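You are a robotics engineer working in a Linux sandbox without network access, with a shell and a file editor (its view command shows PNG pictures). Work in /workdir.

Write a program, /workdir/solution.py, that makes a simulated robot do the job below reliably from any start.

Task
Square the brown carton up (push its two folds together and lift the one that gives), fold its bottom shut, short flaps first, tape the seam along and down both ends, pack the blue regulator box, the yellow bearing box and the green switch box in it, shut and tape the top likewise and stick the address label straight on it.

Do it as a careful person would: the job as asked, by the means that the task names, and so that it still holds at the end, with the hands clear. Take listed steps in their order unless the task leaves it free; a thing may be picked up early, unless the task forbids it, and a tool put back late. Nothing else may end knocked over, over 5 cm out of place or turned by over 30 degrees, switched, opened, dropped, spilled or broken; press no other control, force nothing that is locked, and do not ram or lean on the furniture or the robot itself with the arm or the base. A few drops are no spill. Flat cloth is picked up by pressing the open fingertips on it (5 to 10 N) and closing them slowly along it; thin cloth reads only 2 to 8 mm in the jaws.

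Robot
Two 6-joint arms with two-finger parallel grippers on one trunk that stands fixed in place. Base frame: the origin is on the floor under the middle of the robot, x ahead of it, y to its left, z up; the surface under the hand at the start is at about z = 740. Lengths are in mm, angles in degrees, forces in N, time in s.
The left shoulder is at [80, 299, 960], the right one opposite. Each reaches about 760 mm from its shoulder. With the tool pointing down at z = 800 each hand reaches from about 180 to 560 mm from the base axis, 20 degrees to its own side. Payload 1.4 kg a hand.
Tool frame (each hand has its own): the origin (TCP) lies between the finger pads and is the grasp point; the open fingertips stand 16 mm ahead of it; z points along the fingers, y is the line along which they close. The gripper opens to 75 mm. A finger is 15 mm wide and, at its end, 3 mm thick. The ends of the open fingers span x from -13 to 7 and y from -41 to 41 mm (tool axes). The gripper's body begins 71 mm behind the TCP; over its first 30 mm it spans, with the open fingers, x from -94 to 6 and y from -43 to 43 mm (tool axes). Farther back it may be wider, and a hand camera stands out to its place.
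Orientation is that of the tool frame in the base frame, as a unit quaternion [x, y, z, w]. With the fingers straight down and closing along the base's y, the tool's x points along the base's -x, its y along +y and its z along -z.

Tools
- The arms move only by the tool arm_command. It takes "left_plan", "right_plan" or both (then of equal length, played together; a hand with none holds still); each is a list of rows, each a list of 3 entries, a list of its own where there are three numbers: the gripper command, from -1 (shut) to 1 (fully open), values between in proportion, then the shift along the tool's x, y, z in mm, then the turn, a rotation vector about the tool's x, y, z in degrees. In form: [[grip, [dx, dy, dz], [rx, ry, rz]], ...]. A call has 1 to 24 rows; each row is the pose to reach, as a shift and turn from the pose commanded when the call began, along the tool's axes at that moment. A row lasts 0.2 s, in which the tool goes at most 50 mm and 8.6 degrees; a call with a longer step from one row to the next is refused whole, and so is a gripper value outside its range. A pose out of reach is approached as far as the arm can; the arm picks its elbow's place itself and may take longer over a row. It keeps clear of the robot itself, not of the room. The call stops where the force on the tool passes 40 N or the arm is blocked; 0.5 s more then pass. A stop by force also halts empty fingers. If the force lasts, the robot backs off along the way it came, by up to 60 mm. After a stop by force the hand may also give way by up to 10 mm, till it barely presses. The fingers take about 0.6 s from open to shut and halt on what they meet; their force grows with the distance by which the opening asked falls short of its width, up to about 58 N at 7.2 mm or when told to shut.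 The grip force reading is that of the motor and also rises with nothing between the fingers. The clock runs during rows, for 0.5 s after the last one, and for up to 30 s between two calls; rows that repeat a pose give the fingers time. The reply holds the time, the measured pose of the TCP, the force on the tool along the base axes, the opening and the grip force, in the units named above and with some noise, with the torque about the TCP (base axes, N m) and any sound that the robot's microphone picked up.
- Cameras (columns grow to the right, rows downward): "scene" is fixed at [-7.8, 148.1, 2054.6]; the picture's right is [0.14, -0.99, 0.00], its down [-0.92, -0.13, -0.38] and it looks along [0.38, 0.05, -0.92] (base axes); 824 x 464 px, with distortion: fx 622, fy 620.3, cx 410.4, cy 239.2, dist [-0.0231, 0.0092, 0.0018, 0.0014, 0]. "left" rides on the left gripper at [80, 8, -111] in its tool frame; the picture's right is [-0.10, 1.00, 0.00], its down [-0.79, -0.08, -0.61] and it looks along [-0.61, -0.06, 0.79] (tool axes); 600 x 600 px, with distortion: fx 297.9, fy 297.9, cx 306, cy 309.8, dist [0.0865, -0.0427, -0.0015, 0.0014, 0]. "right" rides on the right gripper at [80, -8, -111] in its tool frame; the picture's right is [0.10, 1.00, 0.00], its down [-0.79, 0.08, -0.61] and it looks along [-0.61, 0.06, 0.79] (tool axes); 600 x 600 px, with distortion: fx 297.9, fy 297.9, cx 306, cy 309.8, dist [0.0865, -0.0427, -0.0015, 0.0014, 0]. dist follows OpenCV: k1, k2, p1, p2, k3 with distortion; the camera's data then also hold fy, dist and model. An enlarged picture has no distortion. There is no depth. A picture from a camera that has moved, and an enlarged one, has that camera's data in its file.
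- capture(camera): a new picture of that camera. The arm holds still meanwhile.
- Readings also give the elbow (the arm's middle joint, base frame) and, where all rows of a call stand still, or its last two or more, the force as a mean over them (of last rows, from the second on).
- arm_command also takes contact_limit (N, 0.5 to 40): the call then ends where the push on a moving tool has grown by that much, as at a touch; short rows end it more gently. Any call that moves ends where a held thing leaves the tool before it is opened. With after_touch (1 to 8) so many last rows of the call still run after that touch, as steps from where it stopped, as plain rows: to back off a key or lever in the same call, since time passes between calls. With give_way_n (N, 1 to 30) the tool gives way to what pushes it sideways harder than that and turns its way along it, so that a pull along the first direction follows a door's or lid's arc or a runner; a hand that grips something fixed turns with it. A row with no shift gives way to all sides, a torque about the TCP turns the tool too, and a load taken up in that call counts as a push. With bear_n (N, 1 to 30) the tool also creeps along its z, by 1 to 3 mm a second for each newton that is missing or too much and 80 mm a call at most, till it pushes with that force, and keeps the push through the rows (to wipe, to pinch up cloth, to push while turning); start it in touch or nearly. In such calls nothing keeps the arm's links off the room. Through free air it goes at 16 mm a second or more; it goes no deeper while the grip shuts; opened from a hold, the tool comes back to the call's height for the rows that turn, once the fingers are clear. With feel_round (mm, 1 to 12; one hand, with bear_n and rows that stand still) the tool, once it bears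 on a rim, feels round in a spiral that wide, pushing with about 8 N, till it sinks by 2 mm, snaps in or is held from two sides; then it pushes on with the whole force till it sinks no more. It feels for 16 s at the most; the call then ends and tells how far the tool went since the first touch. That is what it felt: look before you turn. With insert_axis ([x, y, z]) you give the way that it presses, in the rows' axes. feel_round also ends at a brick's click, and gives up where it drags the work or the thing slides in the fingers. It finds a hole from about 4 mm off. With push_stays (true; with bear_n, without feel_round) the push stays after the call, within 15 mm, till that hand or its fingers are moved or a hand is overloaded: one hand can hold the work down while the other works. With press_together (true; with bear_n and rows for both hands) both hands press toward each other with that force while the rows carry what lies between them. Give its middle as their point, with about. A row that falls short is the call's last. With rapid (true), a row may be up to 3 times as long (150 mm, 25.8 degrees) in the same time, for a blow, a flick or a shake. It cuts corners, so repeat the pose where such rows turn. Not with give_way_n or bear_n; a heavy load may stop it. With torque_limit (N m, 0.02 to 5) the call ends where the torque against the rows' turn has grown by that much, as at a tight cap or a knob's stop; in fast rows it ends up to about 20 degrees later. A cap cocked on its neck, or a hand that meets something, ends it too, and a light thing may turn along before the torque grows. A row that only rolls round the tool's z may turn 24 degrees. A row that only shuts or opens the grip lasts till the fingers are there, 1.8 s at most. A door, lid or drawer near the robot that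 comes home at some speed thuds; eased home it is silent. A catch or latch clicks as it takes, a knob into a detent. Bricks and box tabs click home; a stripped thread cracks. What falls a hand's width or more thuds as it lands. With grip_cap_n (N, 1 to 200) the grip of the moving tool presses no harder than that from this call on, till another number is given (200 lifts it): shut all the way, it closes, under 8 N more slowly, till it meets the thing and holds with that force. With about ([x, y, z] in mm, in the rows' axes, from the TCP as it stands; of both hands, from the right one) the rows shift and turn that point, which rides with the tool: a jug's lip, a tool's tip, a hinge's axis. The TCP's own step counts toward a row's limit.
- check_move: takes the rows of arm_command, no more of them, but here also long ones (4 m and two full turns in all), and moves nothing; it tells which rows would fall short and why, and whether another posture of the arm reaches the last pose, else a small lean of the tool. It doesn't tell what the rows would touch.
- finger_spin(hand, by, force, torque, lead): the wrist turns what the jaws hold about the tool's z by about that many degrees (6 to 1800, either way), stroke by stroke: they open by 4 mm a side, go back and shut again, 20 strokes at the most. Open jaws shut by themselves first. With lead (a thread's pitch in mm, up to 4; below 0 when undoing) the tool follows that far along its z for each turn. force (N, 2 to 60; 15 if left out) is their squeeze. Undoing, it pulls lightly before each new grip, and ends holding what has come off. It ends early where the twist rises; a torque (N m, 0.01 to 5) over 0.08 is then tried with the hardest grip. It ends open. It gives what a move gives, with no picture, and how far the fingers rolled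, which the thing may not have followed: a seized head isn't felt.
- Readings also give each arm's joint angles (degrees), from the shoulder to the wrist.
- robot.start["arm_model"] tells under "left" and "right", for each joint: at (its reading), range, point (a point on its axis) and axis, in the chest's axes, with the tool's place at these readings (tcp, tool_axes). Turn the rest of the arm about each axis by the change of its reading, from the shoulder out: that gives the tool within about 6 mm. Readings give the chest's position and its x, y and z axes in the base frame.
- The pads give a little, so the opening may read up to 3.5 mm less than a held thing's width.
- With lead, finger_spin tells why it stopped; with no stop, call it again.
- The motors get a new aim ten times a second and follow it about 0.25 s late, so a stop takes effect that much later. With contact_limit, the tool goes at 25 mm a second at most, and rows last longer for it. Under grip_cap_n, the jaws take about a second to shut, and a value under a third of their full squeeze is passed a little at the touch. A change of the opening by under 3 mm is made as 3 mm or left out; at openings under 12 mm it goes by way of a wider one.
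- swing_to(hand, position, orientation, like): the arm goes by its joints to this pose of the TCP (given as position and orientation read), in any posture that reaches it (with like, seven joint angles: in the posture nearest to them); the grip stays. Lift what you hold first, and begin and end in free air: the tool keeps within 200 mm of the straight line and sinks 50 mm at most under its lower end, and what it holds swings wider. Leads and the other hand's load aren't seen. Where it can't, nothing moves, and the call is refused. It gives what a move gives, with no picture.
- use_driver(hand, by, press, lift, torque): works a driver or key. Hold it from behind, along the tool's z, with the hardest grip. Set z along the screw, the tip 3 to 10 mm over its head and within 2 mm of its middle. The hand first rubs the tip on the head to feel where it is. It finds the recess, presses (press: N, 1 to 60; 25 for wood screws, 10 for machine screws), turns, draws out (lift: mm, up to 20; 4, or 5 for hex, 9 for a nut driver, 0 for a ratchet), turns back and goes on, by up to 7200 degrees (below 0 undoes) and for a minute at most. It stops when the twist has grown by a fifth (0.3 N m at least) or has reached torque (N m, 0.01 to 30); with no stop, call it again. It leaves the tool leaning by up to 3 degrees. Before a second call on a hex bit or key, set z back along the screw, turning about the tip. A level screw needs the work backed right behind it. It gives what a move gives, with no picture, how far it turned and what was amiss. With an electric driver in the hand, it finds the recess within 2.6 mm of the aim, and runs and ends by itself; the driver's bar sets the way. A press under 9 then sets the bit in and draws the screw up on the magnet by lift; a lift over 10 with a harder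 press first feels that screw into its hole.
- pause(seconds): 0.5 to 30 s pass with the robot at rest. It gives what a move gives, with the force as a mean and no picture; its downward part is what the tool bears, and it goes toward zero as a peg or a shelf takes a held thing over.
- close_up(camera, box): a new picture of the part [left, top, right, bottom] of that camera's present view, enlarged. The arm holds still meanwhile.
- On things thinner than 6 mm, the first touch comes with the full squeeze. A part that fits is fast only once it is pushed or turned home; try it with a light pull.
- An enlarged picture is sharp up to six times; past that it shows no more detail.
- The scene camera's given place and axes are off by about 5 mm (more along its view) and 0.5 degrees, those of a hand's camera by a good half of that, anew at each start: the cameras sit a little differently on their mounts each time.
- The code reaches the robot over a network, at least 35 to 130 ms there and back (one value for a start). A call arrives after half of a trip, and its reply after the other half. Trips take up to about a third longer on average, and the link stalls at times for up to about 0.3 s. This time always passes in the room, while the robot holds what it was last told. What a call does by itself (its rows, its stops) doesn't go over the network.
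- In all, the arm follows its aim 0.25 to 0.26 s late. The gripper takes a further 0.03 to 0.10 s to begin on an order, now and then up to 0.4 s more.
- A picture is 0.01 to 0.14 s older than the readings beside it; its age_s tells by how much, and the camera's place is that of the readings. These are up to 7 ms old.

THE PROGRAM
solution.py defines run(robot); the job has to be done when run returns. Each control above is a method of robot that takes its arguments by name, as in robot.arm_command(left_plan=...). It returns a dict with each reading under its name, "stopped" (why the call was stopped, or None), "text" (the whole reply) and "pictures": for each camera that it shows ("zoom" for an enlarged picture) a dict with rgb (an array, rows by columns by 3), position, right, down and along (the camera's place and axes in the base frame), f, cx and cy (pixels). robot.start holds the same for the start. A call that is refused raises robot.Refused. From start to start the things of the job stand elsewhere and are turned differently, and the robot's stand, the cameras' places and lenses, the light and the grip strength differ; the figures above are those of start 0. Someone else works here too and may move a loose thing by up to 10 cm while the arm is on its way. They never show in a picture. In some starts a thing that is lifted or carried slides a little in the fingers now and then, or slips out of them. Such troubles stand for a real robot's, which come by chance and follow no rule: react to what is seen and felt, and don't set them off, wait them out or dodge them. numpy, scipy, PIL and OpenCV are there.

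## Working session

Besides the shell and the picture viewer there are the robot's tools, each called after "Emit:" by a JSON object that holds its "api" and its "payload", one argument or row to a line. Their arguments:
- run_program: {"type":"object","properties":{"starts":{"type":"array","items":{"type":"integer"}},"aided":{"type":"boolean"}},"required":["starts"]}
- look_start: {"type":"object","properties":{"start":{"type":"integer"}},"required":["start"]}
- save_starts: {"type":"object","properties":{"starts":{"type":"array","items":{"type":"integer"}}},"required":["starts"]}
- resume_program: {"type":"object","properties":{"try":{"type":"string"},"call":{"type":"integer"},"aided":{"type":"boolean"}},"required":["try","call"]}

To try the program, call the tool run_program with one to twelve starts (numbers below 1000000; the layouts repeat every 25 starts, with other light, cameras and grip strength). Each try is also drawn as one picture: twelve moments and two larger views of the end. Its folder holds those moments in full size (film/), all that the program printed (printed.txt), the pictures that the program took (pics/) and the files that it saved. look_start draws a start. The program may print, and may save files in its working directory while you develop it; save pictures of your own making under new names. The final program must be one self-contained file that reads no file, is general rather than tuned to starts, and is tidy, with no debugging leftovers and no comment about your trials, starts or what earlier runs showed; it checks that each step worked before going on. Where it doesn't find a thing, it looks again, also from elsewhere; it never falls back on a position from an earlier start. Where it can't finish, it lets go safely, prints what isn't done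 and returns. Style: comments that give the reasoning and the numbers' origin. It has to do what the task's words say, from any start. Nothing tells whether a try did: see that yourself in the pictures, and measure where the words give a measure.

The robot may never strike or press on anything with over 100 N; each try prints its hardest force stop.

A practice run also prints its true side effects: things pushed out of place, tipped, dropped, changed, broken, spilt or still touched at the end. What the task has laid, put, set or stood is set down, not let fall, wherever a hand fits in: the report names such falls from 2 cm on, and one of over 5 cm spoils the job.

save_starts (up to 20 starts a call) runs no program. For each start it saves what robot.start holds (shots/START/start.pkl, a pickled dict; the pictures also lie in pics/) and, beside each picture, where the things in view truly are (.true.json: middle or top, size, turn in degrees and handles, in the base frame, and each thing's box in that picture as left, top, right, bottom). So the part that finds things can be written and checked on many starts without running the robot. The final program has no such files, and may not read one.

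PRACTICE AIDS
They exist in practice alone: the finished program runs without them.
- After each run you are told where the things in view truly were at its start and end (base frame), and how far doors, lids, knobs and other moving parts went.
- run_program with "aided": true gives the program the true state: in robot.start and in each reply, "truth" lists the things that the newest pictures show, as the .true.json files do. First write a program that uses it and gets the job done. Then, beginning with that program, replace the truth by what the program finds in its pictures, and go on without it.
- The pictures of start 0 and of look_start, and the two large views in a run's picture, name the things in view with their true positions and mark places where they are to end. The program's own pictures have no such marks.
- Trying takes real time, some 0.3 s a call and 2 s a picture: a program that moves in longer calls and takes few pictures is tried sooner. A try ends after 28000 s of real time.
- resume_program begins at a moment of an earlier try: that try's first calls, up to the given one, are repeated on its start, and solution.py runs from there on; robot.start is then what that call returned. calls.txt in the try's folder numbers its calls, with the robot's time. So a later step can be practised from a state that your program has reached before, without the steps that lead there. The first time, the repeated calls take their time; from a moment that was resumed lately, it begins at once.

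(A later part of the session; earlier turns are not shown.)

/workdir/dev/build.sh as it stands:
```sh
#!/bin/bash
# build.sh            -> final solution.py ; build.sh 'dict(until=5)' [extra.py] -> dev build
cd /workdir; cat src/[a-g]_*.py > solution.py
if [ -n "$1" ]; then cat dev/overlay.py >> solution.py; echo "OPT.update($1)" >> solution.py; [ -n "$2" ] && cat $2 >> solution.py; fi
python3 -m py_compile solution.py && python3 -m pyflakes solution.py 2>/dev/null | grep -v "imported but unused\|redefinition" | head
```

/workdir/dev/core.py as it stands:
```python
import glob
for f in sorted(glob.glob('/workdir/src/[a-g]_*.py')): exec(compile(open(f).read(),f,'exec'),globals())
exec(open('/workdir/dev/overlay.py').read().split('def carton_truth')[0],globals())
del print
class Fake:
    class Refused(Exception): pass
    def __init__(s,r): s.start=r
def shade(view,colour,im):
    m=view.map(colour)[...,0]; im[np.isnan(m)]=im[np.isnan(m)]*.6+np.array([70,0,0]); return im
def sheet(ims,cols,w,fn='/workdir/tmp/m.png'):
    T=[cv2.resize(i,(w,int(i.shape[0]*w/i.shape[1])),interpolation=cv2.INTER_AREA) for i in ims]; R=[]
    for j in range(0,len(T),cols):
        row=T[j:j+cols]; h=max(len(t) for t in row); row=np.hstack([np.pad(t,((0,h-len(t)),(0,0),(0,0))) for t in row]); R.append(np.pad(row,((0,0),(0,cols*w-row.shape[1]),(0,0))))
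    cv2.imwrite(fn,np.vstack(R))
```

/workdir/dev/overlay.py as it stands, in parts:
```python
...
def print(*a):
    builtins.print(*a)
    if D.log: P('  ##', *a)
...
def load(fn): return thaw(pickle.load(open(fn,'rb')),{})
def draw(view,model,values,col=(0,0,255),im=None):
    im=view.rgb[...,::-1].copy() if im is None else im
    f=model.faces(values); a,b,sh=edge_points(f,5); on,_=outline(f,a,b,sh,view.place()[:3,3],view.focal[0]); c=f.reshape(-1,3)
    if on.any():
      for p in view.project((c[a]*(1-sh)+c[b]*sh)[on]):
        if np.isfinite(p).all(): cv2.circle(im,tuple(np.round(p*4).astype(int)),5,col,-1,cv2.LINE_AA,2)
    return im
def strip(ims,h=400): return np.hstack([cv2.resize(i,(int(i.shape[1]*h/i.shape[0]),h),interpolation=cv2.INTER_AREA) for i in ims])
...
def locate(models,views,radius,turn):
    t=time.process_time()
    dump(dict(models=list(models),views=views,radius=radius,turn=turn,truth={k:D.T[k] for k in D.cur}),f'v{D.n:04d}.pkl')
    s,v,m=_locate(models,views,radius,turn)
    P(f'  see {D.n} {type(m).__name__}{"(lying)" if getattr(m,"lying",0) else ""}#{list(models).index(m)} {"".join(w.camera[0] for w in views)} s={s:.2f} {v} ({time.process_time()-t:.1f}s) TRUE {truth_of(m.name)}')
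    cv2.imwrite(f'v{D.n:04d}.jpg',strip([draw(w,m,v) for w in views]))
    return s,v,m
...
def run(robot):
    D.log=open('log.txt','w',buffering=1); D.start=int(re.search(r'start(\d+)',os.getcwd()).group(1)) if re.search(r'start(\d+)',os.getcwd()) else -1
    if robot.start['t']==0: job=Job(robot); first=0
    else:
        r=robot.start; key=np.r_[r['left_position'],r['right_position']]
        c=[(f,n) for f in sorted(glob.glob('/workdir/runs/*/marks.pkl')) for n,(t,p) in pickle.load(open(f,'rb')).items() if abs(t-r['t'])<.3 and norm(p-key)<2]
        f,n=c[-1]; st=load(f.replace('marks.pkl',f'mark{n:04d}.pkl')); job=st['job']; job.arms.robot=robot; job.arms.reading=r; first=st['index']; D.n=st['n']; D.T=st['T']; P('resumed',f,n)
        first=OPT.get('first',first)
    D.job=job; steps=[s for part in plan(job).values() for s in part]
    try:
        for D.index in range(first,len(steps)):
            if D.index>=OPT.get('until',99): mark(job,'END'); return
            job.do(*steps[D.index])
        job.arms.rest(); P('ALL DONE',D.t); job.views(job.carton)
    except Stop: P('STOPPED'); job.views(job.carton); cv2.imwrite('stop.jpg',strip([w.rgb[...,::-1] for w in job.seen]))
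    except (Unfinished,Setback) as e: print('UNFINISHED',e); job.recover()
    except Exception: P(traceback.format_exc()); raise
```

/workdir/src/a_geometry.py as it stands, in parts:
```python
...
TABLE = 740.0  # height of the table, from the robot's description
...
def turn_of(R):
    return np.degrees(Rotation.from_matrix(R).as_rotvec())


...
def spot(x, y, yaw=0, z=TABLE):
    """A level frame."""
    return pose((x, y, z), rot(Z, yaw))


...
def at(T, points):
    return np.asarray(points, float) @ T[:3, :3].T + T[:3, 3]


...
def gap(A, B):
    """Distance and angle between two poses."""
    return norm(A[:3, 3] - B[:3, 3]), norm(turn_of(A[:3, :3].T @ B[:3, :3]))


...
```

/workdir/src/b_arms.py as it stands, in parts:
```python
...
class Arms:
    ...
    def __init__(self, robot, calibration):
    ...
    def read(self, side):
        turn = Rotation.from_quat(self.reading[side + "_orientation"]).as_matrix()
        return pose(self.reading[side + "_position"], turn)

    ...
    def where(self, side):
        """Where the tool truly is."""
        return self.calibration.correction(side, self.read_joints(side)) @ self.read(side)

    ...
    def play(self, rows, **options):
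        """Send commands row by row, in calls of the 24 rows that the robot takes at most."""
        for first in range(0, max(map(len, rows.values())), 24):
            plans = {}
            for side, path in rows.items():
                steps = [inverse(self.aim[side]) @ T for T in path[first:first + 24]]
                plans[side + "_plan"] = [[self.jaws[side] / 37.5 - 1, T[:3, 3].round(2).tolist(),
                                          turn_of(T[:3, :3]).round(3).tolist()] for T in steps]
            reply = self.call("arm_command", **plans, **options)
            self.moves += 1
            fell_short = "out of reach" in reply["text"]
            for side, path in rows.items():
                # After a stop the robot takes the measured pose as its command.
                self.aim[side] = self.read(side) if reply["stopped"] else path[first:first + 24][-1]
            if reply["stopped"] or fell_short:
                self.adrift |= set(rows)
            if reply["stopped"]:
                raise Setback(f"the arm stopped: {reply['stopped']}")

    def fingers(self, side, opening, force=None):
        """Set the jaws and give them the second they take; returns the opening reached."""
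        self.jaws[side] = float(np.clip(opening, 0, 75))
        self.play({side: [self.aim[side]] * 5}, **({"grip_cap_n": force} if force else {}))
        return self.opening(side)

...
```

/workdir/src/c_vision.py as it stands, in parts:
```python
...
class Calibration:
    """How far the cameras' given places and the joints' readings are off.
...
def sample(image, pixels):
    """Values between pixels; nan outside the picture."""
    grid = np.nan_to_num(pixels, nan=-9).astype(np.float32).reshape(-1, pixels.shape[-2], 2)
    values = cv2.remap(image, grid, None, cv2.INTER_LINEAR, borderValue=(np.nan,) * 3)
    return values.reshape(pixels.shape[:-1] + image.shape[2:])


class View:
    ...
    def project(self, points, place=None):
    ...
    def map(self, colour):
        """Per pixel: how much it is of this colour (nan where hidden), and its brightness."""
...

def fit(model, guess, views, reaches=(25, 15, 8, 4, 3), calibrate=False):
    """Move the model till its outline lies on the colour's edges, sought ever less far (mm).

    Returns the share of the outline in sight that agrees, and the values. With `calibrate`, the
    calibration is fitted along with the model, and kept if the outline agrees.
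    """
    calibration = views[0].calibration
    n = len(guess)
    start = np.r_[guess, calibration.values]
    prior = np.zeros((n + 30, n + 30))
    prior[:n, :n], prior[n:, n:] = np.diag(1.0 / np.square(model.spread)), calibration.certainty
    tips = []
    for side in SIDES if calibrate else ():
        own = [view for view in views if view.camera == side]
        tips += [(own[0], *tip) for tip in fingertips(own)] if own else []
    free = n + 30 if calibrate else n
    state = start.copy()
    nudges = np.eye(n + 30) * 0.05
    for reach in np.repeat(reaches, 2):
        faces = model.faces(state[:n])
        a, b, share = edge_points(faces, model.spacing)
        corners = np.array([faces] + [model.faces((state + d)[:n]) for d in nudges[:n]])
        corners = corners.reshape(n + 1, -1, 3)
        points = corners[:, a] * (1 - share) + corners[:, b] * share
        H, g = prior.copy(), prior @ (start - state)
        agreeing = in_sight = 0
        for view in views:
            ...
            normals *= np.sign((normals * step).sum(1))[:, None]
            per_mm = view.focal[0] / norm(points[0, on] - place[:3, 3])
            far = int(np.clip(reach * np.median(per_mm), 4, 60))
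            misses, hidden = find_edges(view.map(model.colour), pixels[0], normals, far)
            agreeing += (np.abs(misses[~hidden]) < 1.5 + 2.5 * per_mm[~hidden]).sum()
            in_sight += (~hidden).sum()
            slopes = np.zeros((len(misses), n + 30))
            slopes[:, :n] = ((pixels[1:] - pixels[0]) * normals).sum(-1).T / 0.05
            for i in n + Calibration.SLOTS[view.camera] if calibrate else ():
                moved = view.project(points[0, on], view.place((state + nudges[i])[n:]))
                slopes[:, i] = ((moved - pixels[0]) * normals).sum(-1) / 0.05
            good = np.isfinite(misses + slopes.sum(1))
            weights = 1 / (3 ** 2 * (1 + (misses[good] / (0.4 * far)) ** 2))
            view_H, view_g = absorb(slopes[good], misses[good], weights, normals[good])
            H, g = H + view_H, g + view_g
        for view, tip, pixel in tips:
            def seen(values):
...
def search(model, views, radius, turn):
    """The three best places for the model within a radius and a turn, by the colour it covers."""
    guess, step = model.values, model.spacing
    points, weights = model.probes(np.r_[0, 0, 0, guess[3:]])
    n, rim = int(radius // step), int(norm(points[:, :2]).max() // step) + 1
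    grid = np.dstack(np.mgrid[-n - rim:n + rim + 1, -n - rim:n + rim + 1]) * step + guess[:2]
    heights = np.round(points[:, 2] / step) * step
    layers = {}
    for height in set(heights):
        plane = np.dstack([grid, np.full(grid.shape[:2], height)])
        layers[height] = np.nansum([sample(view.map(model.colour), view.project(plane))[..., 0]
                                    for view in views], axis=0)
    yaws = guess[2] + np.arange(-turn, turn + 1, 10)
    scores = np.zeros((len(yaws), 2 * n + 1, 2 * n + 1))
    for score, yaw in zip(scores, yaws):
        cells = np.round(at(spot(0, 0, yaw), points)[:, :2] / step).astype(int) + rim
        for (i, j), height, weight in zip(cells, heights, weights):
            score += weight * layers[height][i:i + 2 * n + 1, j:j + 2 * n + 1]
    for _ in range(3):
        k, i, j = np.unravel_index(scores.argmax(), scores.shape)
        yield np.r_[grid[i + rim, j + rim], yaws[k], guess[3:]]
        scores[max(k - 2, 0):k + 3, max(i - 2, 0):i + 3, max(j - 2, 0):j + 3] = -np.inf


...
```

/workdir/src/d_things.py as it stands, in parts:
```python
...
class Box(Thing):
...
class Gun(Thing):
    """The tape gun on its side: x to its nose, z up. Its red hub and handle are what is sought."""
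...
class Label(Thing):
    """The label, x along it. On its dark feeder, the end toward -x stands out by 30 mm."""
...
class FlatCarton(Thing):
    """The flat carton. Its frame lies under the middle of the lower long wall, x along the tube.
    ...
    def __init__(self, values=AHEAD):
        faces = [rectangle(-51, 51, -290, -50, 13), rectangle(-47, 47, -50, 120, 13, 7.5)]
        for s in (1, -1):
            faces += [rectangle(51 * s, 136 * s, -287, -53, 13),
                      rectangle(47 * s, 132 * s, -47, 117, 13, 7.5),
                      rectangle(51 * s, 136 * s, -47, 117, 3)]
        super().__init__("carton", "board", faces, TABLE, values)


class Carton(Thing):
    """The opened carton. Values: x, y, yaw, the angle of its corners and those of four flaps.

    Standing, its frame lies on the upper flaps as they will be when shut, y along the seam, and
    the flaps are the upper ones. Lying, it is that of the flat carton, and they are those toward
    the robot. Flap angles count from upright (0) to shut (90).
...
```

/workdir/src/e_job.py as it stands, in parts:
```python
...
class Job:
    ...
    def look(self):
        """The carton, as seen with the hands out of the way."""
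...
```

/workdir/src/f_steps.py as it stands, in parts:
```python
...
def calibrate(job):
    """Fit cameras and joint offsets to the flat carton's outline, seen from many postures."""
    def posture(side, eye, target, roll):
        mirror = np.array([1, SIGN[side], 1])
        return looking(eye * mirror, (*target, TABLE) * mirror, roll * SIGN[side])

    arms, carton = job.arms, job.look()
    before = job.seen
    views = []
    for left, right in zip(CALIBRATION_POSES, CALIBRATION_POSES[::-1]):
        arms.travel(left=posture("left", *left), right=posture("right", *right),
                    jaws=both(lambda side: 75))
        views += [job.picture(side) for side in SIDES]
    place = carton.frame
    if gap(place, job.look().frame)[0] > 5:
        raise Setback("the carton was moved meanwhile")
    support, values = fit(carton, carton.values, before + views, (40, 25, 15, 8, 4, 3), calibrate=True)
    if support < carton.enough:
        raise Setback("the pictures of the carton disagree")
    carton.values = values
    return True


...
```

```bash
cd /workdir && cat > /tmp/a.py <<'E'
exec(open('/workdir/dev/core.py').read())
ims=[]
for f in ['068_start0/v0008','068_start22/v0008','068_start12/v0008']:
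    d=load(f'runs/{f}.pkl'); m=d['models'][0]
    s,v,m=locate(d['models'],d['views'],d['radius'],d['turn'])
    for w in d['views']:
        im=draw(w,m,v); ims.append(shade(w,'board',im))
    print(s,v,[w.rgb.shape for w in d['views']], d['views'][0].calibration.grey)
sheet(ims,3,520)
E
python3 /tmp/a.py
```

```text
0.38392857142857145 [459.6 108.8   0.8] [(460, 824, 3), (600, 600, 3), (600, 600, 3)] {'scene': array([158.4, 160.2, 156.2], dtype=float32), 'left': array([168.5, 163.6, 163. ], dtype=float32), 'right': array([165.3, 160.7, 152.6], dtype=float32)}
0.2873900293255132 [504.3 124.7  10.3] [(460, 824, 3), (600, 600, 3), (600, 600, 3)] {'scene': array([129.1, 119.5, 109.2], dtype=float32), 'left': array([171., 161., 149.], dtype=float32), 'right': array([177.8, 166. , 151. ], dtype=float32)}
0.45791245791245794 [499.5 305.6 -26.1] [(460, 824, 3), (600, 600, 3), (600, 600, 3)] {'scene': array([162.9, 147.1, 136.7], dtype=float32), 'left': array([164. , 155.3, 149.2], dtype=float32), 'right': array([165.8, 152.7, 143.4], dtype=float32)}
```

View /workdir/tmp/m.png

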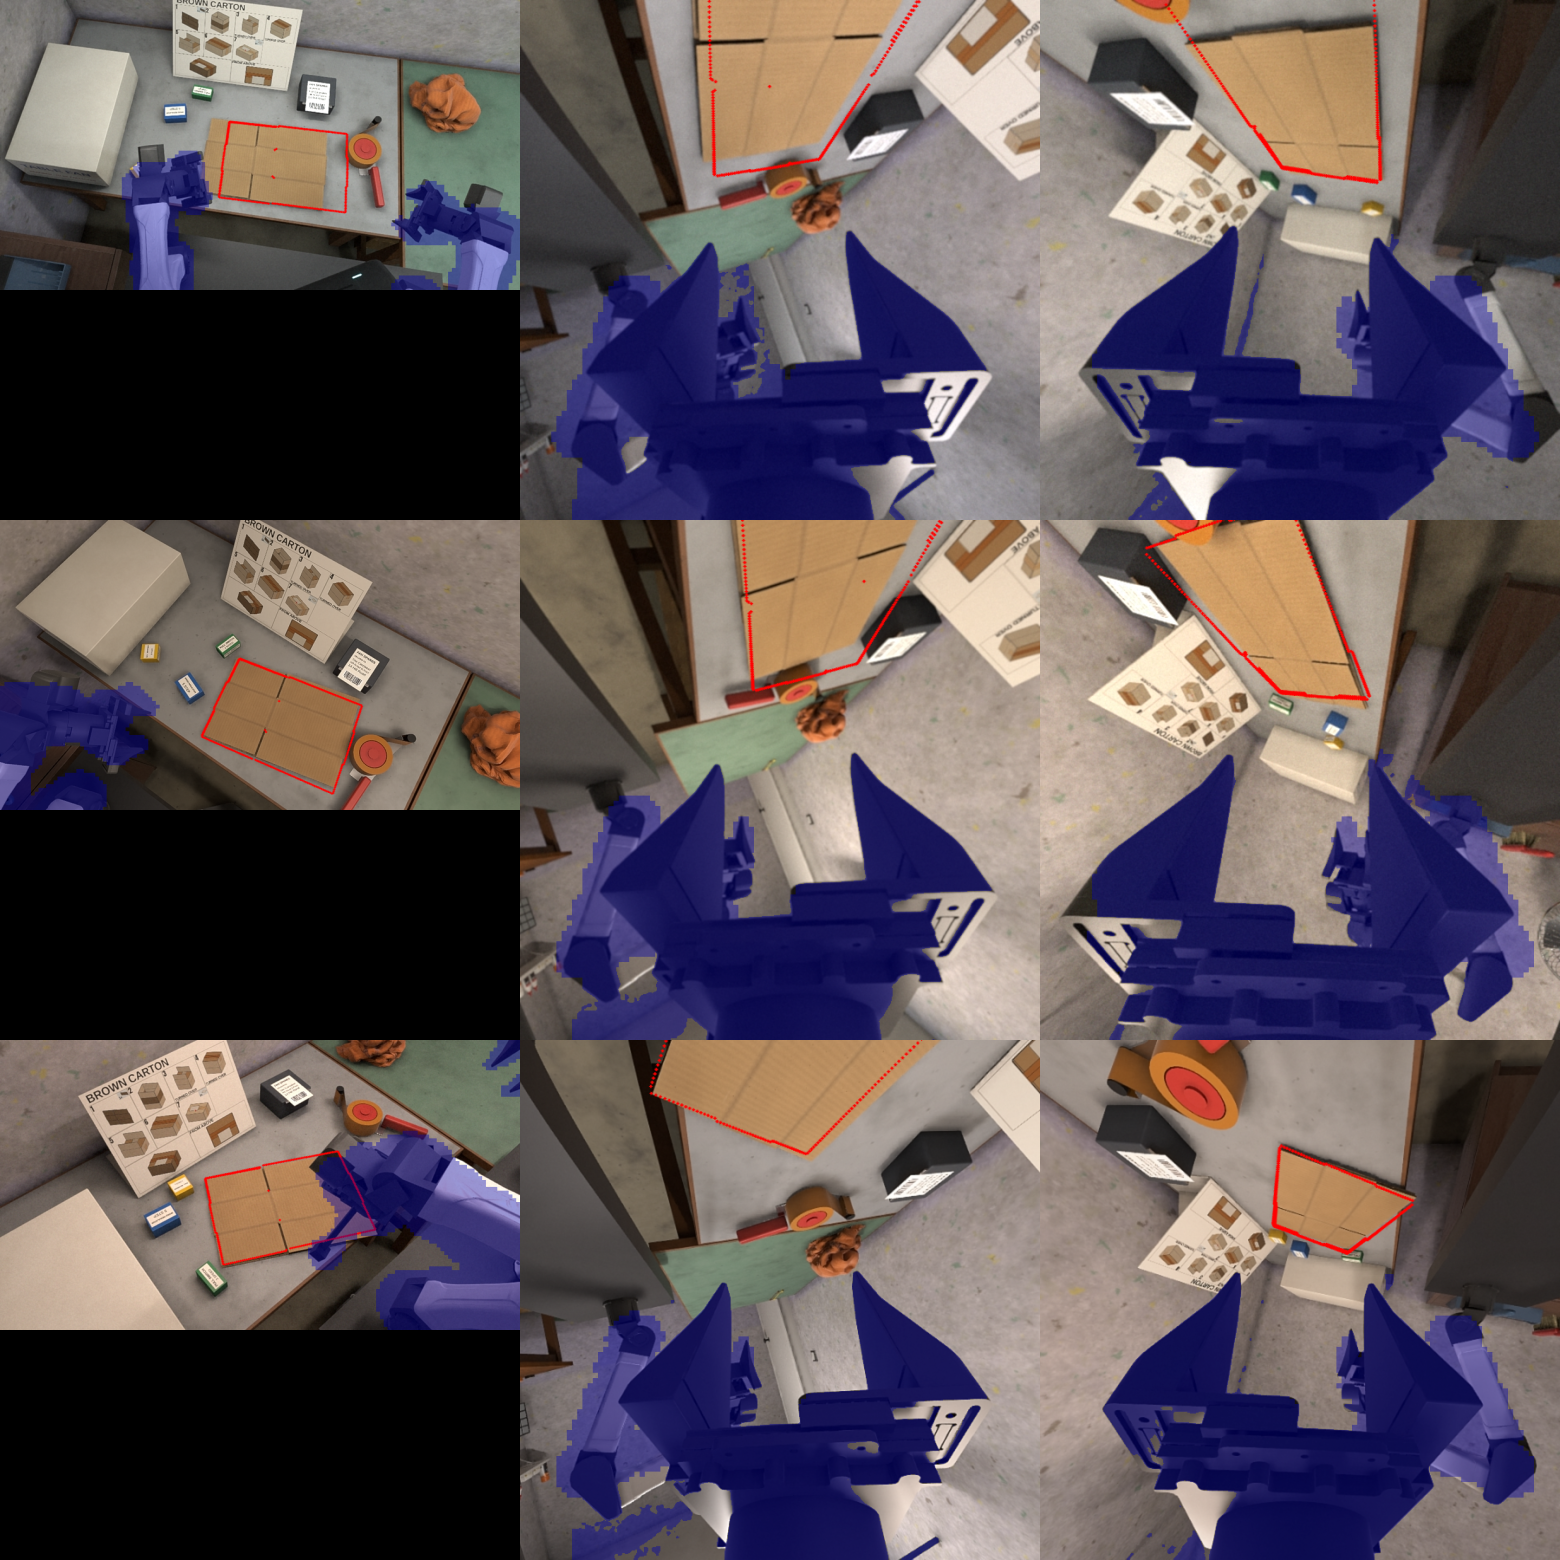

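```bash
cd /workdir && python3 - <<'E'
import re
def sub(fn,a,b,n=1):
    s=open(fn).read(); assert s.count(a)>=1,(fn,a); assert n!=1 or s.count(a)==1,(fn,a,s.count(a)); open(fn,'w').write(s.replace(a,b))
sub('src/b_arms.py','plans[side + "_plan"] = [[self.jaws[side] / 37.5 - 1, T[:3, 3].round(2).tolist(),\n                                          turn_of(T[:3, :3]).round(3).tolist()] for T in steps]',
 'grip = float(np.clip(self.jaws[side] / 37.5 - 1, -1, 1))\n                plans[side + "_plan"] = [[grip, T[:3, 3].round(2).tolist(),\n                                          turn_of(T[:3, :3]).round(3).tolist()] for T in steps]')
sub('src/b_arms.py','self.jaws[side] = float(np.clip(opening, 0, 75))','self.jaws[side] = opening')
f='src/c_vision.py'
sub(f,'''    calibration is fitted along with the model, and kept if the outline agrees.
''','''    calibration is fitted along with the model, and kept if the outline agrees. Till there is
    one, the views disagree by 20 mm, so it is always fitted along.
''')
sub(f,'''    free = n + 30 if calibrate else n
''','''    loose = calibrate or not calibration.values.any()
    free = n + 30 if loose else n
''')
sub(f,"for i in n + Calibration.SLOTS[view.camera] if calibrate else ():","for i in n + Calibration.SLOTS[view.camera] if loose else ():")
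sub(f,"def fit(model, guess, views, reaches=(25, 15, 8, 4, 3), calibrate=False):","def fit(model, guess, views, calibrate=False):")
sub(f,"    for reach in np.repeat(reaches, 2):","    for reach in np.repeat((40, 25, 15, 8, 4, 3) if loose else (25, 15, 8, 4, 3), 2):")
sub('src/f_steps.py',"before + views, (40, 25, 15, 8, 4, 3), calibrate=True)","before + views, calibrate=True)")
sub(f,'''        layers[height] = np.nansum([sample(view.map(model.colour), view.project(plane))[..., 0]
                                    for view in views], axis=0)
''','''        seen = np.array([sample(view.map(model.colour), view.project(plane))[..., 0] for view in views])
        # The mean over the views; a place that none of them shows tells a little against.
        layers[height] = (np.nansum(seen, axis=0) + 0.03) / (np.isfinite(seen).sum(0) + 0.1)
''')
sub('src/d_things.py','''        super().__init__("carton", "board", faces, TABLE, values)
''','''        super().__init__("carton", "board", faces, TABLE, values)

    def probes(self, values):
        x, y = np.mgrid[-150:151:30, -310:141:30]
        points = np.dstack([x, y, np.full(x.shape, 10)]).reshape(-1, 3)
        inside = (abs(points[:, 0]) < 136) & (abs(points[:, 1] + 85) < 205)
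        return at(spot(*values[:3]), points), np.where(inside, 1, -1)
''')
E
cat > dev/sub.py <<'E'
def sub(fn,a,b,n=1):
    fn='/workdir/src/'+[f for f in __import__('os').listdir('/workdir/src') if f.startswith(fn)][0] if len(fn)==1 else fn
    s=open(fn).read(); assert s.count(a)==n,(fn,a,s.count(a)); open(fn,'w').write(s.replace(a,b))
E
cat > dev/re.py <<'E'
E
rm dev/re.py
cat > dev/again.py <<'E'
# again.py [-s] run/vNNNN ... : redo locate with the present code, draw
import sys,time
exec(open('/workdir/dev/core.py').read())
ims=[]; args=[a for a in sys.argv[1:] if a[0]!='-']
for f in args:
    f=f if f.endswith('.pkl') else f+'.pkl'; f=f if f.startswith(('runs','/')) else '/workdir/runs/'+f
    d=load(f); t=time.process_time()
    ms=[]
    for m in d['models']:
        if isinstance(m,Carton): m=Carton(m.values,m.lying,m.other_end,m.taped)
        elif isinstance(m,Gun): v=m.values; m=Gun(); m.values=v
        elif isinstance(m,Box): v,h=m.values,m.height; m=Box(m.name,m.size); m.values,m.height=v,h
        elif isinstance(m,Label): m=Label(m.values,m.height)
        else: m=FlatCarton(m.values)
        ms.append(m)
    s,v,m=locate(ms,d['views'],d['radius'],d['turn'])
    print(f[-22:],type(m).__name__,ms.index(m),round(s,2),v,f'{time.process_time()-t:.1f}s')
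    row=[]
    for w in d['views']:
        im=w.rgb[...,::-1].copy()
        if '-c' in sys.argv: c=w.map(m.colour)[...,0]; im=(im*(.45+.55*np.nan_to_num(c))[...,None]).astype(np.uint8)
        im=draw(w,m,v,im=im)
        if '-s' in sys.argv: im=shade(w,m.colour,im)
        row.append(im[:380] if w.camera!='scene' else im)
    ims.append(strip(row,300))
W=max(i.shape[1] for i in ims); cv2.imwrite('/workdir/tmp/m.png',np.vstack([np.pad(i,((0,0),(0,W-i.shape[1]),(0,0))) for i in ims]))
E
python3 dev/again.py runs/068_start{0,22,12}/v00{08,12,16,21}.pkl
```

```text
s/068_start0/v0008.pkl FlatCarton 0 0.97 [454.7 165.4  -0.6] 0.7s
s/068_start0/v0012.pkl FlatCarton 0 0.94 [457.1 175.2  -0.6] 0.6s
s/068_start0/v0016.pkl FlatCarton 0 0.96 [458.2 174.5  -0.5] 0.6s
s/068_start0/v0021.pkl FlatCarton 0 0.96 [460.2 177.2  -0.6] 0.6s
/068_start22/v0008.pkl FlatCarton 0 0.91 [518.8 128.2  12.1] 0.6s
/068_start22/v0012.pkl FlatCarton 0 0.94 [517.7 134.4  11.9] 0.6s
/068_start22/v0016.pkl FlatCarton 0 0.95 [517.6 135.3  11.9] 0.6s
/068_start22/v0021.pkl FlatCarton 0 0.94 [516.2 132.8  11.9] 0.6s
/068_start12/v0008.pkl FlatCarton 0 0.96 [485.2 311.5 -27. ] 0.6s
/068_start12/v0012.pkl FlatCarton 0 0.92 [489.  315.7 -26.6] 0.6s
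/068_start12/v0016.pkl FlatCarton 0 0.92 [488.8 318.3 -26.7] 0.6s
/068_start12/v0021.pkl FlatCarton 0 0.92 [488.6 315.1 -26.7] 0.6s
```

```bash
cd /workdir && python3 - <<'E'
exec(open('dev/sub.py').read())
sub('f',"if gap(place, job.look().frame)[0] > 5:","if gap(place, job.look().frame)[0] > 8:")
E
cat > dev/lg.sh <<'E'
#!/bin/bash
# lg.sh TRY [pattern] : short logs of all starts of a try (default: no move lines)
for d in /workdir/runs/$1_start*; do echo "== $(basename $d)"; if [ -z "$2" ]; then grep -v '^    [0-9]\|^    colour\|roller' $d/log.txt; else grep -E "$2" $d/log.txt; fi | cut -c1-${W:-190} | tail -${N:-60}; done
E
chmod +x dev/lg.sh; dev/build.sh 'dict(until=8,strict=1)'
```

```text
(no output)
```

Emit:
{"api": "run_program", "payload": {
  "starts": [0,12,6,22],
  "aided": true
}}

```text
start 0: the program ran to its end; ended at 244 s after 149 calls; force stops 0; side effects: none; picture: runs/069_start0/film.png
truly, at the start (base frame, mm): blue regulator box middle [582.0, 418.0, 760.0], turned 102.0 degrees; brown carton inside top [410.0, 175.0, 828.0], turned -90.0 degrees; yellow bearing box middle [358.0, 490.0, 755.0], turned -133.0 degrees; green switch box middle [677.0, 339.0, 757.0], turned 87.0 degrees; address label middle [690.0, -60.0, 815.0], turned -90.0 degrees; brown carton back bottom flap middle [361.0, 5.0, 752.0], turned to 0.0 degrees (shut 90.0, open 0.0); brown carton back wall middle [455.0, 5.0, 752.0], turned to 178.0 degrees (shut 90.0, open 0.0); brown carton left bottom flap middle [365.0, 210.0, 749.0], turned to 0.0 degrees (shut 90.0, open 0.0); brown carton front bottom flap middle [361.0, 175.0, 742.0], turned to 0.0 degrees (shut 90.0, open 0.0); brown carton left wall middle [455.0, 210.0, 749.0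], turned to 2.0 degrees (shut 90.0, open 0.0); brown carton back top flap middle [549.0, 5.0, 752.0], turned to 0.0 degrees (shut 90.0, open 0.0); red tape gun middle [499.0, -246.0, 769.0], turned 10.0 degrees; brown carton left top flap middle [545.0, 210.0, 749.0], turned to 0.0 degrees (shut 90.0, open 0.0); brown carton front top flap middle [549.0, 175.0, 742.0], turned to 0.0 degrees (shut 90.0, open 0.0)
truly, at the end (base frame, mm): brown carton middle [438.0, 76.0, 742.0], turned -88.0 degrees; blue regulator box middle [582.0, 418.0, 760.0], turned 102.0 degrees; yellow bearing box middle [358.0, 490.0, 755.0], turned -133.0 degrees; green switch box middle [677.0, 339.0, 757.0], turned 87.0 degrees; address label middle [690.0, -60.0, 815.0], turned -90.0 degrees; brown carton left bottom flap middle [345.0, 200.0, 828.0], turned to -0.0 degrees (shut 90.0, open 0.0); brown carton back bottom flap middle [344.0, 83.0, 915.0], turned to 0.0 degrees (shut 90.0, open 0.0); brown carton left wall middle [435.0, 203.0, 828.0], turned to 93.2 degrees (shut 90.0, open 0.0); brown carton back wall middle [438.0, 86.0, 915.0], turned to 86.8 degrees (shut 90.0, open 0.0); brown carton right bottom flap middle [352.0, -43.0, 828.0], turned to -0.1 degrees (shut 90.0, open 0.0); brown carton left top flap middle [525.0, 205.0, 828.0], turned to -0.0 degrees (shut 90.0, open 0.0); brown carton back top flap middle [532.0, 89.0, 915.0], turned to 0.0 degrees (shut 90.0, open 0.0); brown carton right wall middle [442.0, -41.0, 829.0], turned to 93.2 degrees (shut 90.0, open 0.0); brown carton front bottom flap middle [345.0, 73.0, 742.0], turned to 0.1 degrees (shut 90.0, open 0.0); brown carton right top flap middle [532.0, -38.0, 828.0], turned to -0.1 degrees (shut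 90.0, open 0.0); red tape gun middle [450.0, -465.0, 769.0], turned -88.0 degrees
truly, parts that move: brown carton back bottom flap turns from 90 (shut) to 0 (open) degrees: 0 at the start, 0 to 0 on the way, 0 at the end; brown carton back wall turns from 90 (shut) to 0 (open) degrees: 178 at the start, 45 to 178 on the way, 86.8 at the end; brown carton left bottom flap turns from 90 (shut) to 0 (open) degrees: 0 at the start, 0 to 0 on the way, -0 at the end; brown carton front bottom flap turns from 90 (shut) to 0 (open) degrees: 0 at the start, 0 to 0.1 on the way, 0.1 at the end; brown carton left wall turns from 90 (shut) to 0 (open) degrees: 2 at the start, 2 to 135 on the way, 93.2 at the end; brown carton back top flap turns from 90 (shut) to 0 (open) degrees: 0 at the start, 0 to 0 on the way, 0 at the end; brown carton left top flap turns from 90 (shut) to 0 (open) degrees: 0 at the start, 0 to 0 on the way, -0 at the end; brown carton front top flap turns from 90 (shut) to 0 (open) degrees: 0 at the start, 0 to 0.1 on the way, 0.1 at the end

start 12: the program ran to its end; ended at 260 s after 154 calls; force stops 0; side effects: none; picture: runs/069_start12/film.png
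truly, at the start (base frame, mm): blue regulator box middle [617.0, 525.0, 760.0], turned 84.0 degrees; brown carton inside top [451.0, 337.0, 828.0], turned -117.0 degrees; yellow bearing box middle [675.0, 432.0, 755.0], turned 85.0 degrees; green switch box middle [410.0, 519.0, 757.0], turned 2.0 degrees; address label middle [725.0, -22.0, 815.0], turned -92.0 degrees; brown carton front bottom flap middle [407.0, 359.0, 742.0], turned to 0.0 degrees (shut 90.0, open 0.0); brown carton left bottom flap middle [426.0, 388.0, 749.0], turned to 0.0 degrees (shut 90.0, open 0.0); brown carton right bottom flap middle [318.0, 174.0, 745.0], turned to -0.0 degrees (shut 90.0, open 0.0); brown carton right wall middle [398.0, 133.0, 745.0], turned to 2.0 degrees (shut 90.0, open 0.0); brown carton back bottom flap middle [331.0, 207.0, 752.0], turned to 0.0 degrees (shut 90.0, open 0.0); brown carton back wall middle [414.0, 165.0, 752.0], turned to 178.0 degrees (shut 90.0, open 0.0); brown carton right top flap middle [479.0, 93.0, 745.0], turned to -0.0 degrees (shut 90.0, open 0.0); brown carton left wall middle [507.0, 348.0, 749.0], turned to 2.0 degrees (shut 90.0, open 0.0); brown carton back top flap middle [498.0, 122.0, 752.0], turned to 0.0 degrees (shut 90.0, open 0.0); red tape gun middle [499.0, -168.0, 769.0], turned 21.0 degrees; brown carton left top flap middle [587.0, 307.0, 749.0], turned to 0.0 degrees (shut 90.0, open 0.0)
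truly, at the end (base frame, mm): brown carton middle [446.0, 78.0, 742.0], turned -91.0 degrees; blue regulator box middle [617.0, 525.0, 760.0], turned 84.0 degrees; yellow bearing box middle [675.0, 432.0, 755.0], turned 85.0 degrees; green switch box middle [410.0, 519.0, 757.0], turned 2.0 degrees; address label middle [725.0, -22.0, 815.0], turned -92.0 degrees; brown carton back bottom flap middle [352.0, 86.0, 915.0], turned to 0.0 degrees (shut 90.0, open 0.0); brown carton left bottom flap middle [357.0, 204.0, 829.0], turned to 0.0 degrees (shut 90.0, open 0.0); brown carton back wall middle [446.0, 85.0, 915.0], turned to 87.7 degrees (shut 90.0, open 0.0); brown carton left wall middle [447.0, 203.0, 829.0], turned to 92.3 degrees (shut 90.0, open 0.0); brown carton right bottom flap middle [355.0, -40.0, 828.0], turned to 0.0 degrees (shut 90.0, open 0.0); brown carton left top flap middle [537.0, 202.0, 829.0], turned to 0.0 degrees (shut 90.0, open 0.0); brown carton back top flap middle [540.0, 84.0, 915.0], turned to -0.0 degrees (shut 90.0, open 0.0); brown carton right wall middle [445.0, -40.0, 829.0], turned to 92.3 degrees (shut 90.0, open 0.0); brown carton front bottom flap middle [352.0, 79.0, 742.0], turned to 0.1 degrees (shut 90.0, open 0.0); red tape gun middle [440.0, -474.0, 769.0], turned -90.0 degrees; brown carton right top flap middle [535.0, -41.0, 828.0], turned to -0.0 degrees (shut 90.0, open 0.0)
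truly, parts that move: brown carton front bottom flap turns from 90 (shut) to 0 (open) degrees: 0 at the start, 0 to 0.1 on the way, 0.1 at the end; brown carton left bottom flap turns from 90 (shut) to 0 (open) degrees: 0 at the start, 0 to 0 on the way, 0 at the end; brown carton right bottom flap turns from 90 (shut) to 0 (open) degrees: -0 at the start, -0 to -0 on the way, 0 at the end; brown carton right wall turns from 90 (shut) to 0 (open) degrees: 2 at the start, 2 to 135 on the way, 92.3 at the end; brown carton back bottom flap turns from 90 (shut) to 0 (open) degrees: 0 at the start, 0 to 0 on the way, 0 at the end; brown carton back wall turns from 90 (shut) to 0 (open) degrees: 178 at the start, 45 to 178 on the way, 87.7 at the end; brown carton right top flap turns from 90 (shut) to 0 (open) degrees: -0 at the start, -0 to -0 on the way, -0 at the end; brown carton left wall turns from 90 (shut) to 0 (open) degrees: 2 at the start, 2 to 135 on the way, 92.3 at the end

start 6: the program ran to its end; ended at 268 s after 163 calls; force stops 0; side effects: none; picture: runs/069_start6/film.png
truly, at the start (base frame, mm): brown carton middle [358.0, 185.0, 742.0], turned -64.0 degrees; blue regulator box middle [288.0, 390.0, 760.0], turned -113.0 degrees; brown carton inside top [318.0, 165.0, 828.0], turned -64.0 degrees; yellow bearing box middle [583.0, 482.0, 755.0], turned -114.0 degrees; green switch box middle [434.0, 479.0, 757.0], turned -179.0 degrees; address label middle [673.0, -89.0, 815.0], turned -97.0 degrees; brown carton back bottom flap middle [348.0, -9.0, 752.0], turned to 0.0 degrees (shut 90.0, open 0.0); brown carton front bottom flap middle [273.0, 143.0, 742.0], turned to 0.0 degrees (shut 90.0, open 0.0);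 brown carton left bottom flap middle [261.0, 176.0, 749.0], turned to 0.0 degrees (shut 90.0, open 0.0); brown carton back wall middle [433.0, 32.0, 752.0], turned to 178.0 degrees (shut 90.0, open 0.0); brown carton left wall middle [342.0, 216.0, 749.0], turned to 2.0 degrees (shut 90.0, open 0.0); brown carton left top flap middle [423.0, 256.0, 749.0], turned to 0.0 degrees (shut 90.0, open 0.0); brown carton front top flap middle [442.0, 226.0, 742.0], turned to 0.0 degrees (shut 90.0, open 0.0); brown carton back top flap middle [517.0, 74.0, 752.0], turned to 0.0 degrees (shut 90.0, open 0.0); boxed table fan middle [455.0, 725.0, 820.0], turned -90.0 degrees; red tape gun middle [447.0, -203.0, 769.0], turned 15.0 degrees
truly, at the end (base frame, mm): brown carton middle [429.0, 66.0, 742.0], turned -89.0 degrees; blue regulator box middle [288.0, 390.0, 760.0], turned -113.0 degrees; yellow bearing box middle [583.0, 482.0, 755.0], turned -114.0 degrees; green switch box middle [434.0, 479.0, 757.0], turned -179.0 degrees; address label middle [673.0, -89.0, 815.0], turned -97.0 degrees; brown carton left bottom flap middle [336.0, 191.0, 828.0], turned to 0.0 degrees (shut 90.0, open 0.0); brown carton back bottom flap middle [335.0, 74.0, 915.0], turned to 0.0 degrees (shut 90.0, open 0.0); brown carton left wall middle [426.0, 193.0, 828.0], turned to 93.2 degrees (shut 90.0, open 0.0); brown carton back wall middle [429.0, 76.0, 915.0], turned to 86.8 degrees (shut 90.0, open 0.0); brown carton right bottom flap middle [342.0, -53.0, 828.0], turned to -0.1 degrees (shut 90.0, open 0.0); brown carton left top flap middle [516.0, 195.0, 828.0], turned to 0.0 degrees (shut 90.0, open 0.0); brown carton back top flap middle [522.0, 78.0, 915.0], turned to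 0.0 degrees (shut 90.0, open 0.0); brown carton right wall middle [432.0, -50.0, 829.0], turned to 93.2 degrees (shut 90.0, open 0.0); brown carton front bottom flap middle [335.0, 64.0, 742.0], turned to 0.1 degrees (shut 90.0, open 0.0); red tape gun middle [422.0, -479.0, 769.0], turned -91.0 degrees; brown carton right top flap middle [521.0, -48.0, 828.0], turned to -0.1 degrees (shut 90.0, open 0.0)
truly, parts that move: brown carton back bottom flap turns from 90 (shut) to 0 (open) degrees: 0 at the start, 0 to 0 on the way, 0 at the end; brown carton front bottom flap turns from 90 (shut) to 0 (open) degrees: 0 at the start, 0 to 0.1 on the way, 0.1 at the end; brown carton left bottom flap turns from 90 (shut) to 0 (open) degrees: 0 at the start, 0 to 0 on the way, 0 at the end; brown carton back wall turns from 90 (shut) to 0 (open) degrees: 178 at the start, 45 to 178 on the way, 86.8 at the end; brown carton left wall turns from 90 (shut) to 0 (open) degrees: 2 at the start, 2 to 135 on the way, 93.2 at the end; brown carton left top flap turns from 90 (shut) to 0 (open) degrees: 0 at the start, 0 to 0 on the way, 0 at the end; brown carton front top flap turns from 90 (shut) to 0 (open) degrees: 0 at the start, 0 to 0.1 on the way, 0.1 at the end; brown carton back top flap turns from 90 (shut) to 0 (open) degrees: 0 at the start, 0 to 0 on the way, 0 at the end

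start 22: the program ran to its end; ended at 249 s after 149 calls; force stops 0; side effects: none; picture: runs/069_start22/film.png
truly, at the start (base frame, mm): brown carton middle [515.0, 141.0, 742.0], turned -77.0 degrees; blue regulator box middle [451.0, 342.0, 760.0], turned -110.0 degrees; brown carton inside top [471.0, 132.0, 828.0], turned -77.0 degrees; yellow bearing box middle [476.0, 521.0, 755.0], turned 34.0 degrees; green switch box middle [633.0, 328.0, 757.0], turned -16.0 degrees; address label middle [765.0, -57.0, 815.0], turned -93.0 degrees; brown carton back bottom flap middle [460.0, -45.0, 752.0], turned to 0.0 degrees (shut 90.0, open 0.0); brown carton left bottom flap middle [420.0, 156.0, 749.0], turned to 0.0 degrees (shut 90.0, open 0.0); brown carton front bottom flap middle [423.0, 121.0, 742.0], turned to 0.0 degrees (shut 90.0, open 0.0); brown carton right bottom flap middle [472.0, -78.0, 745.0], turned to -0.0 degrees (shut 90.0, open 0.0); brown carton left wall middle [507.0, 176.0, 749.0], turned to 2.0 degrees (shut 90.0, open 0.0); brown carton back wall middle [552.0, -25.0, 752.0], turned to 178.0 degrees (shut 90.0, open 0.0); brown carton left top flap middle [595.0, 195.0, 749.0], turned to 0.0 degrees (shut 90.0, open 0.0); red tape gun middle [536.0, -214.0, 769.0], turned -6.0 degrees; brown carton front top flap middle [607.0, 162.0, 742.0], turned to 0.0 degrees (shut 90.0, open 0.0); brown carton back top flap middle [644.0, -4.0, 752.0], turned to 0.0 degrees (shut 90.0, open 0.0)
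truly, at the end (base frame, mm): brown carton middle [432.0, 74.0, 742.0], turned -86.0 degrees; blue regulator box middle [445.0, 365.0, 760.0], turned -117.0 degrees; brown carton inside top [388.0, 71.0, 828.0], turned -86.0 degrees; yellow bearing box middle [476.0, 521.0, 755.0], turned 34.0 degrees; green switch box middle [633.0, 328.0, 757.0], turned -16.0 degrees; address label middle [765.0, -57.0, 815.0], turned -93.0 degrees; brown carton left bottom flap middle [334.0, 193.0, 829.0], turned to 0.0 degrees (shut 90.0, open 0.0); brown carton back bottom flap middle [338.0, 74.0, 915.0], turned to 0.0 degrees (shut 90.0, open 0.0); brown carton left wall middle [424.0, 199.0, 829.0], turned to 91.9 degrees (shut 90.0, open 0.0); brown carton back wall middle [432.0, 80.0, 915.0], turned to 88.1 degrees (shut 90.0, open 0.0); brown carton right bottom flap middle [351.0, -50.0, 829.0], turned to -0.0 degrees (shut 90.0, open 0.0); brown carton left top flap middle [513.0, 205.0, 829.0], turned to 0.0 degrees (shut 90.0, open 0.0); brown carton back top flap middle [525.0, 87.0, 915.0], turned to 0.0 degrees (shut 90.0, open 0.0); brown carton right wall middle [440.0, -44.0, 829.0], turned to 91.9 degrees (shut 90.0, open 0.0); brown carton front bottom flap middle [339.0, 68.0, 742.0], turned to 0.1 degrees (shut 90.0, open 0.0); red tape gun middle [425.0, -463.0, 769.0], turned -90.0 degrees
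truly, parts that move: brown carton back bottom flap turns from 90 (shut) to 0 (open) degrees: 0 at the start, 0 to 0 on the way, 0 at the end; brown carton left bottom flap turns from 90 (shut) to 0 (open) degrees: 0 at the start, 0 to 0 on the way, 0 at the end; brown carton front bottom flap turns from 90 (shut) to 0 (open) degrees: 0 at the start, 0 to 0.1 on the way, 0.1 at the end; brown carton right bottom flap turns from 90 (shut) to 0 (open) degrees: -0 at the start, -0 to -0 on the way, -0 at the end; brown carton left wall turns from 90 (shut) to 0 (open) degrees: 2 at the start, 2 to 135 on the way, 91.9 at the end; brown carton back wall turns from 90 (shut) to 0 (open) degrees: 178 at the start, 45 to 178 on the way, 88.1 at the end; brown carton left top flap turns from 90 (shut) to 0 (open) degrees: 0 at the start, 0 to 0 on the way, 0 at the end; brown carton front top flap turns from 90 (shut) to 0 (open) degrees: 0 at the start, 0 to 0.1 on the way, 0.1 at the end
```

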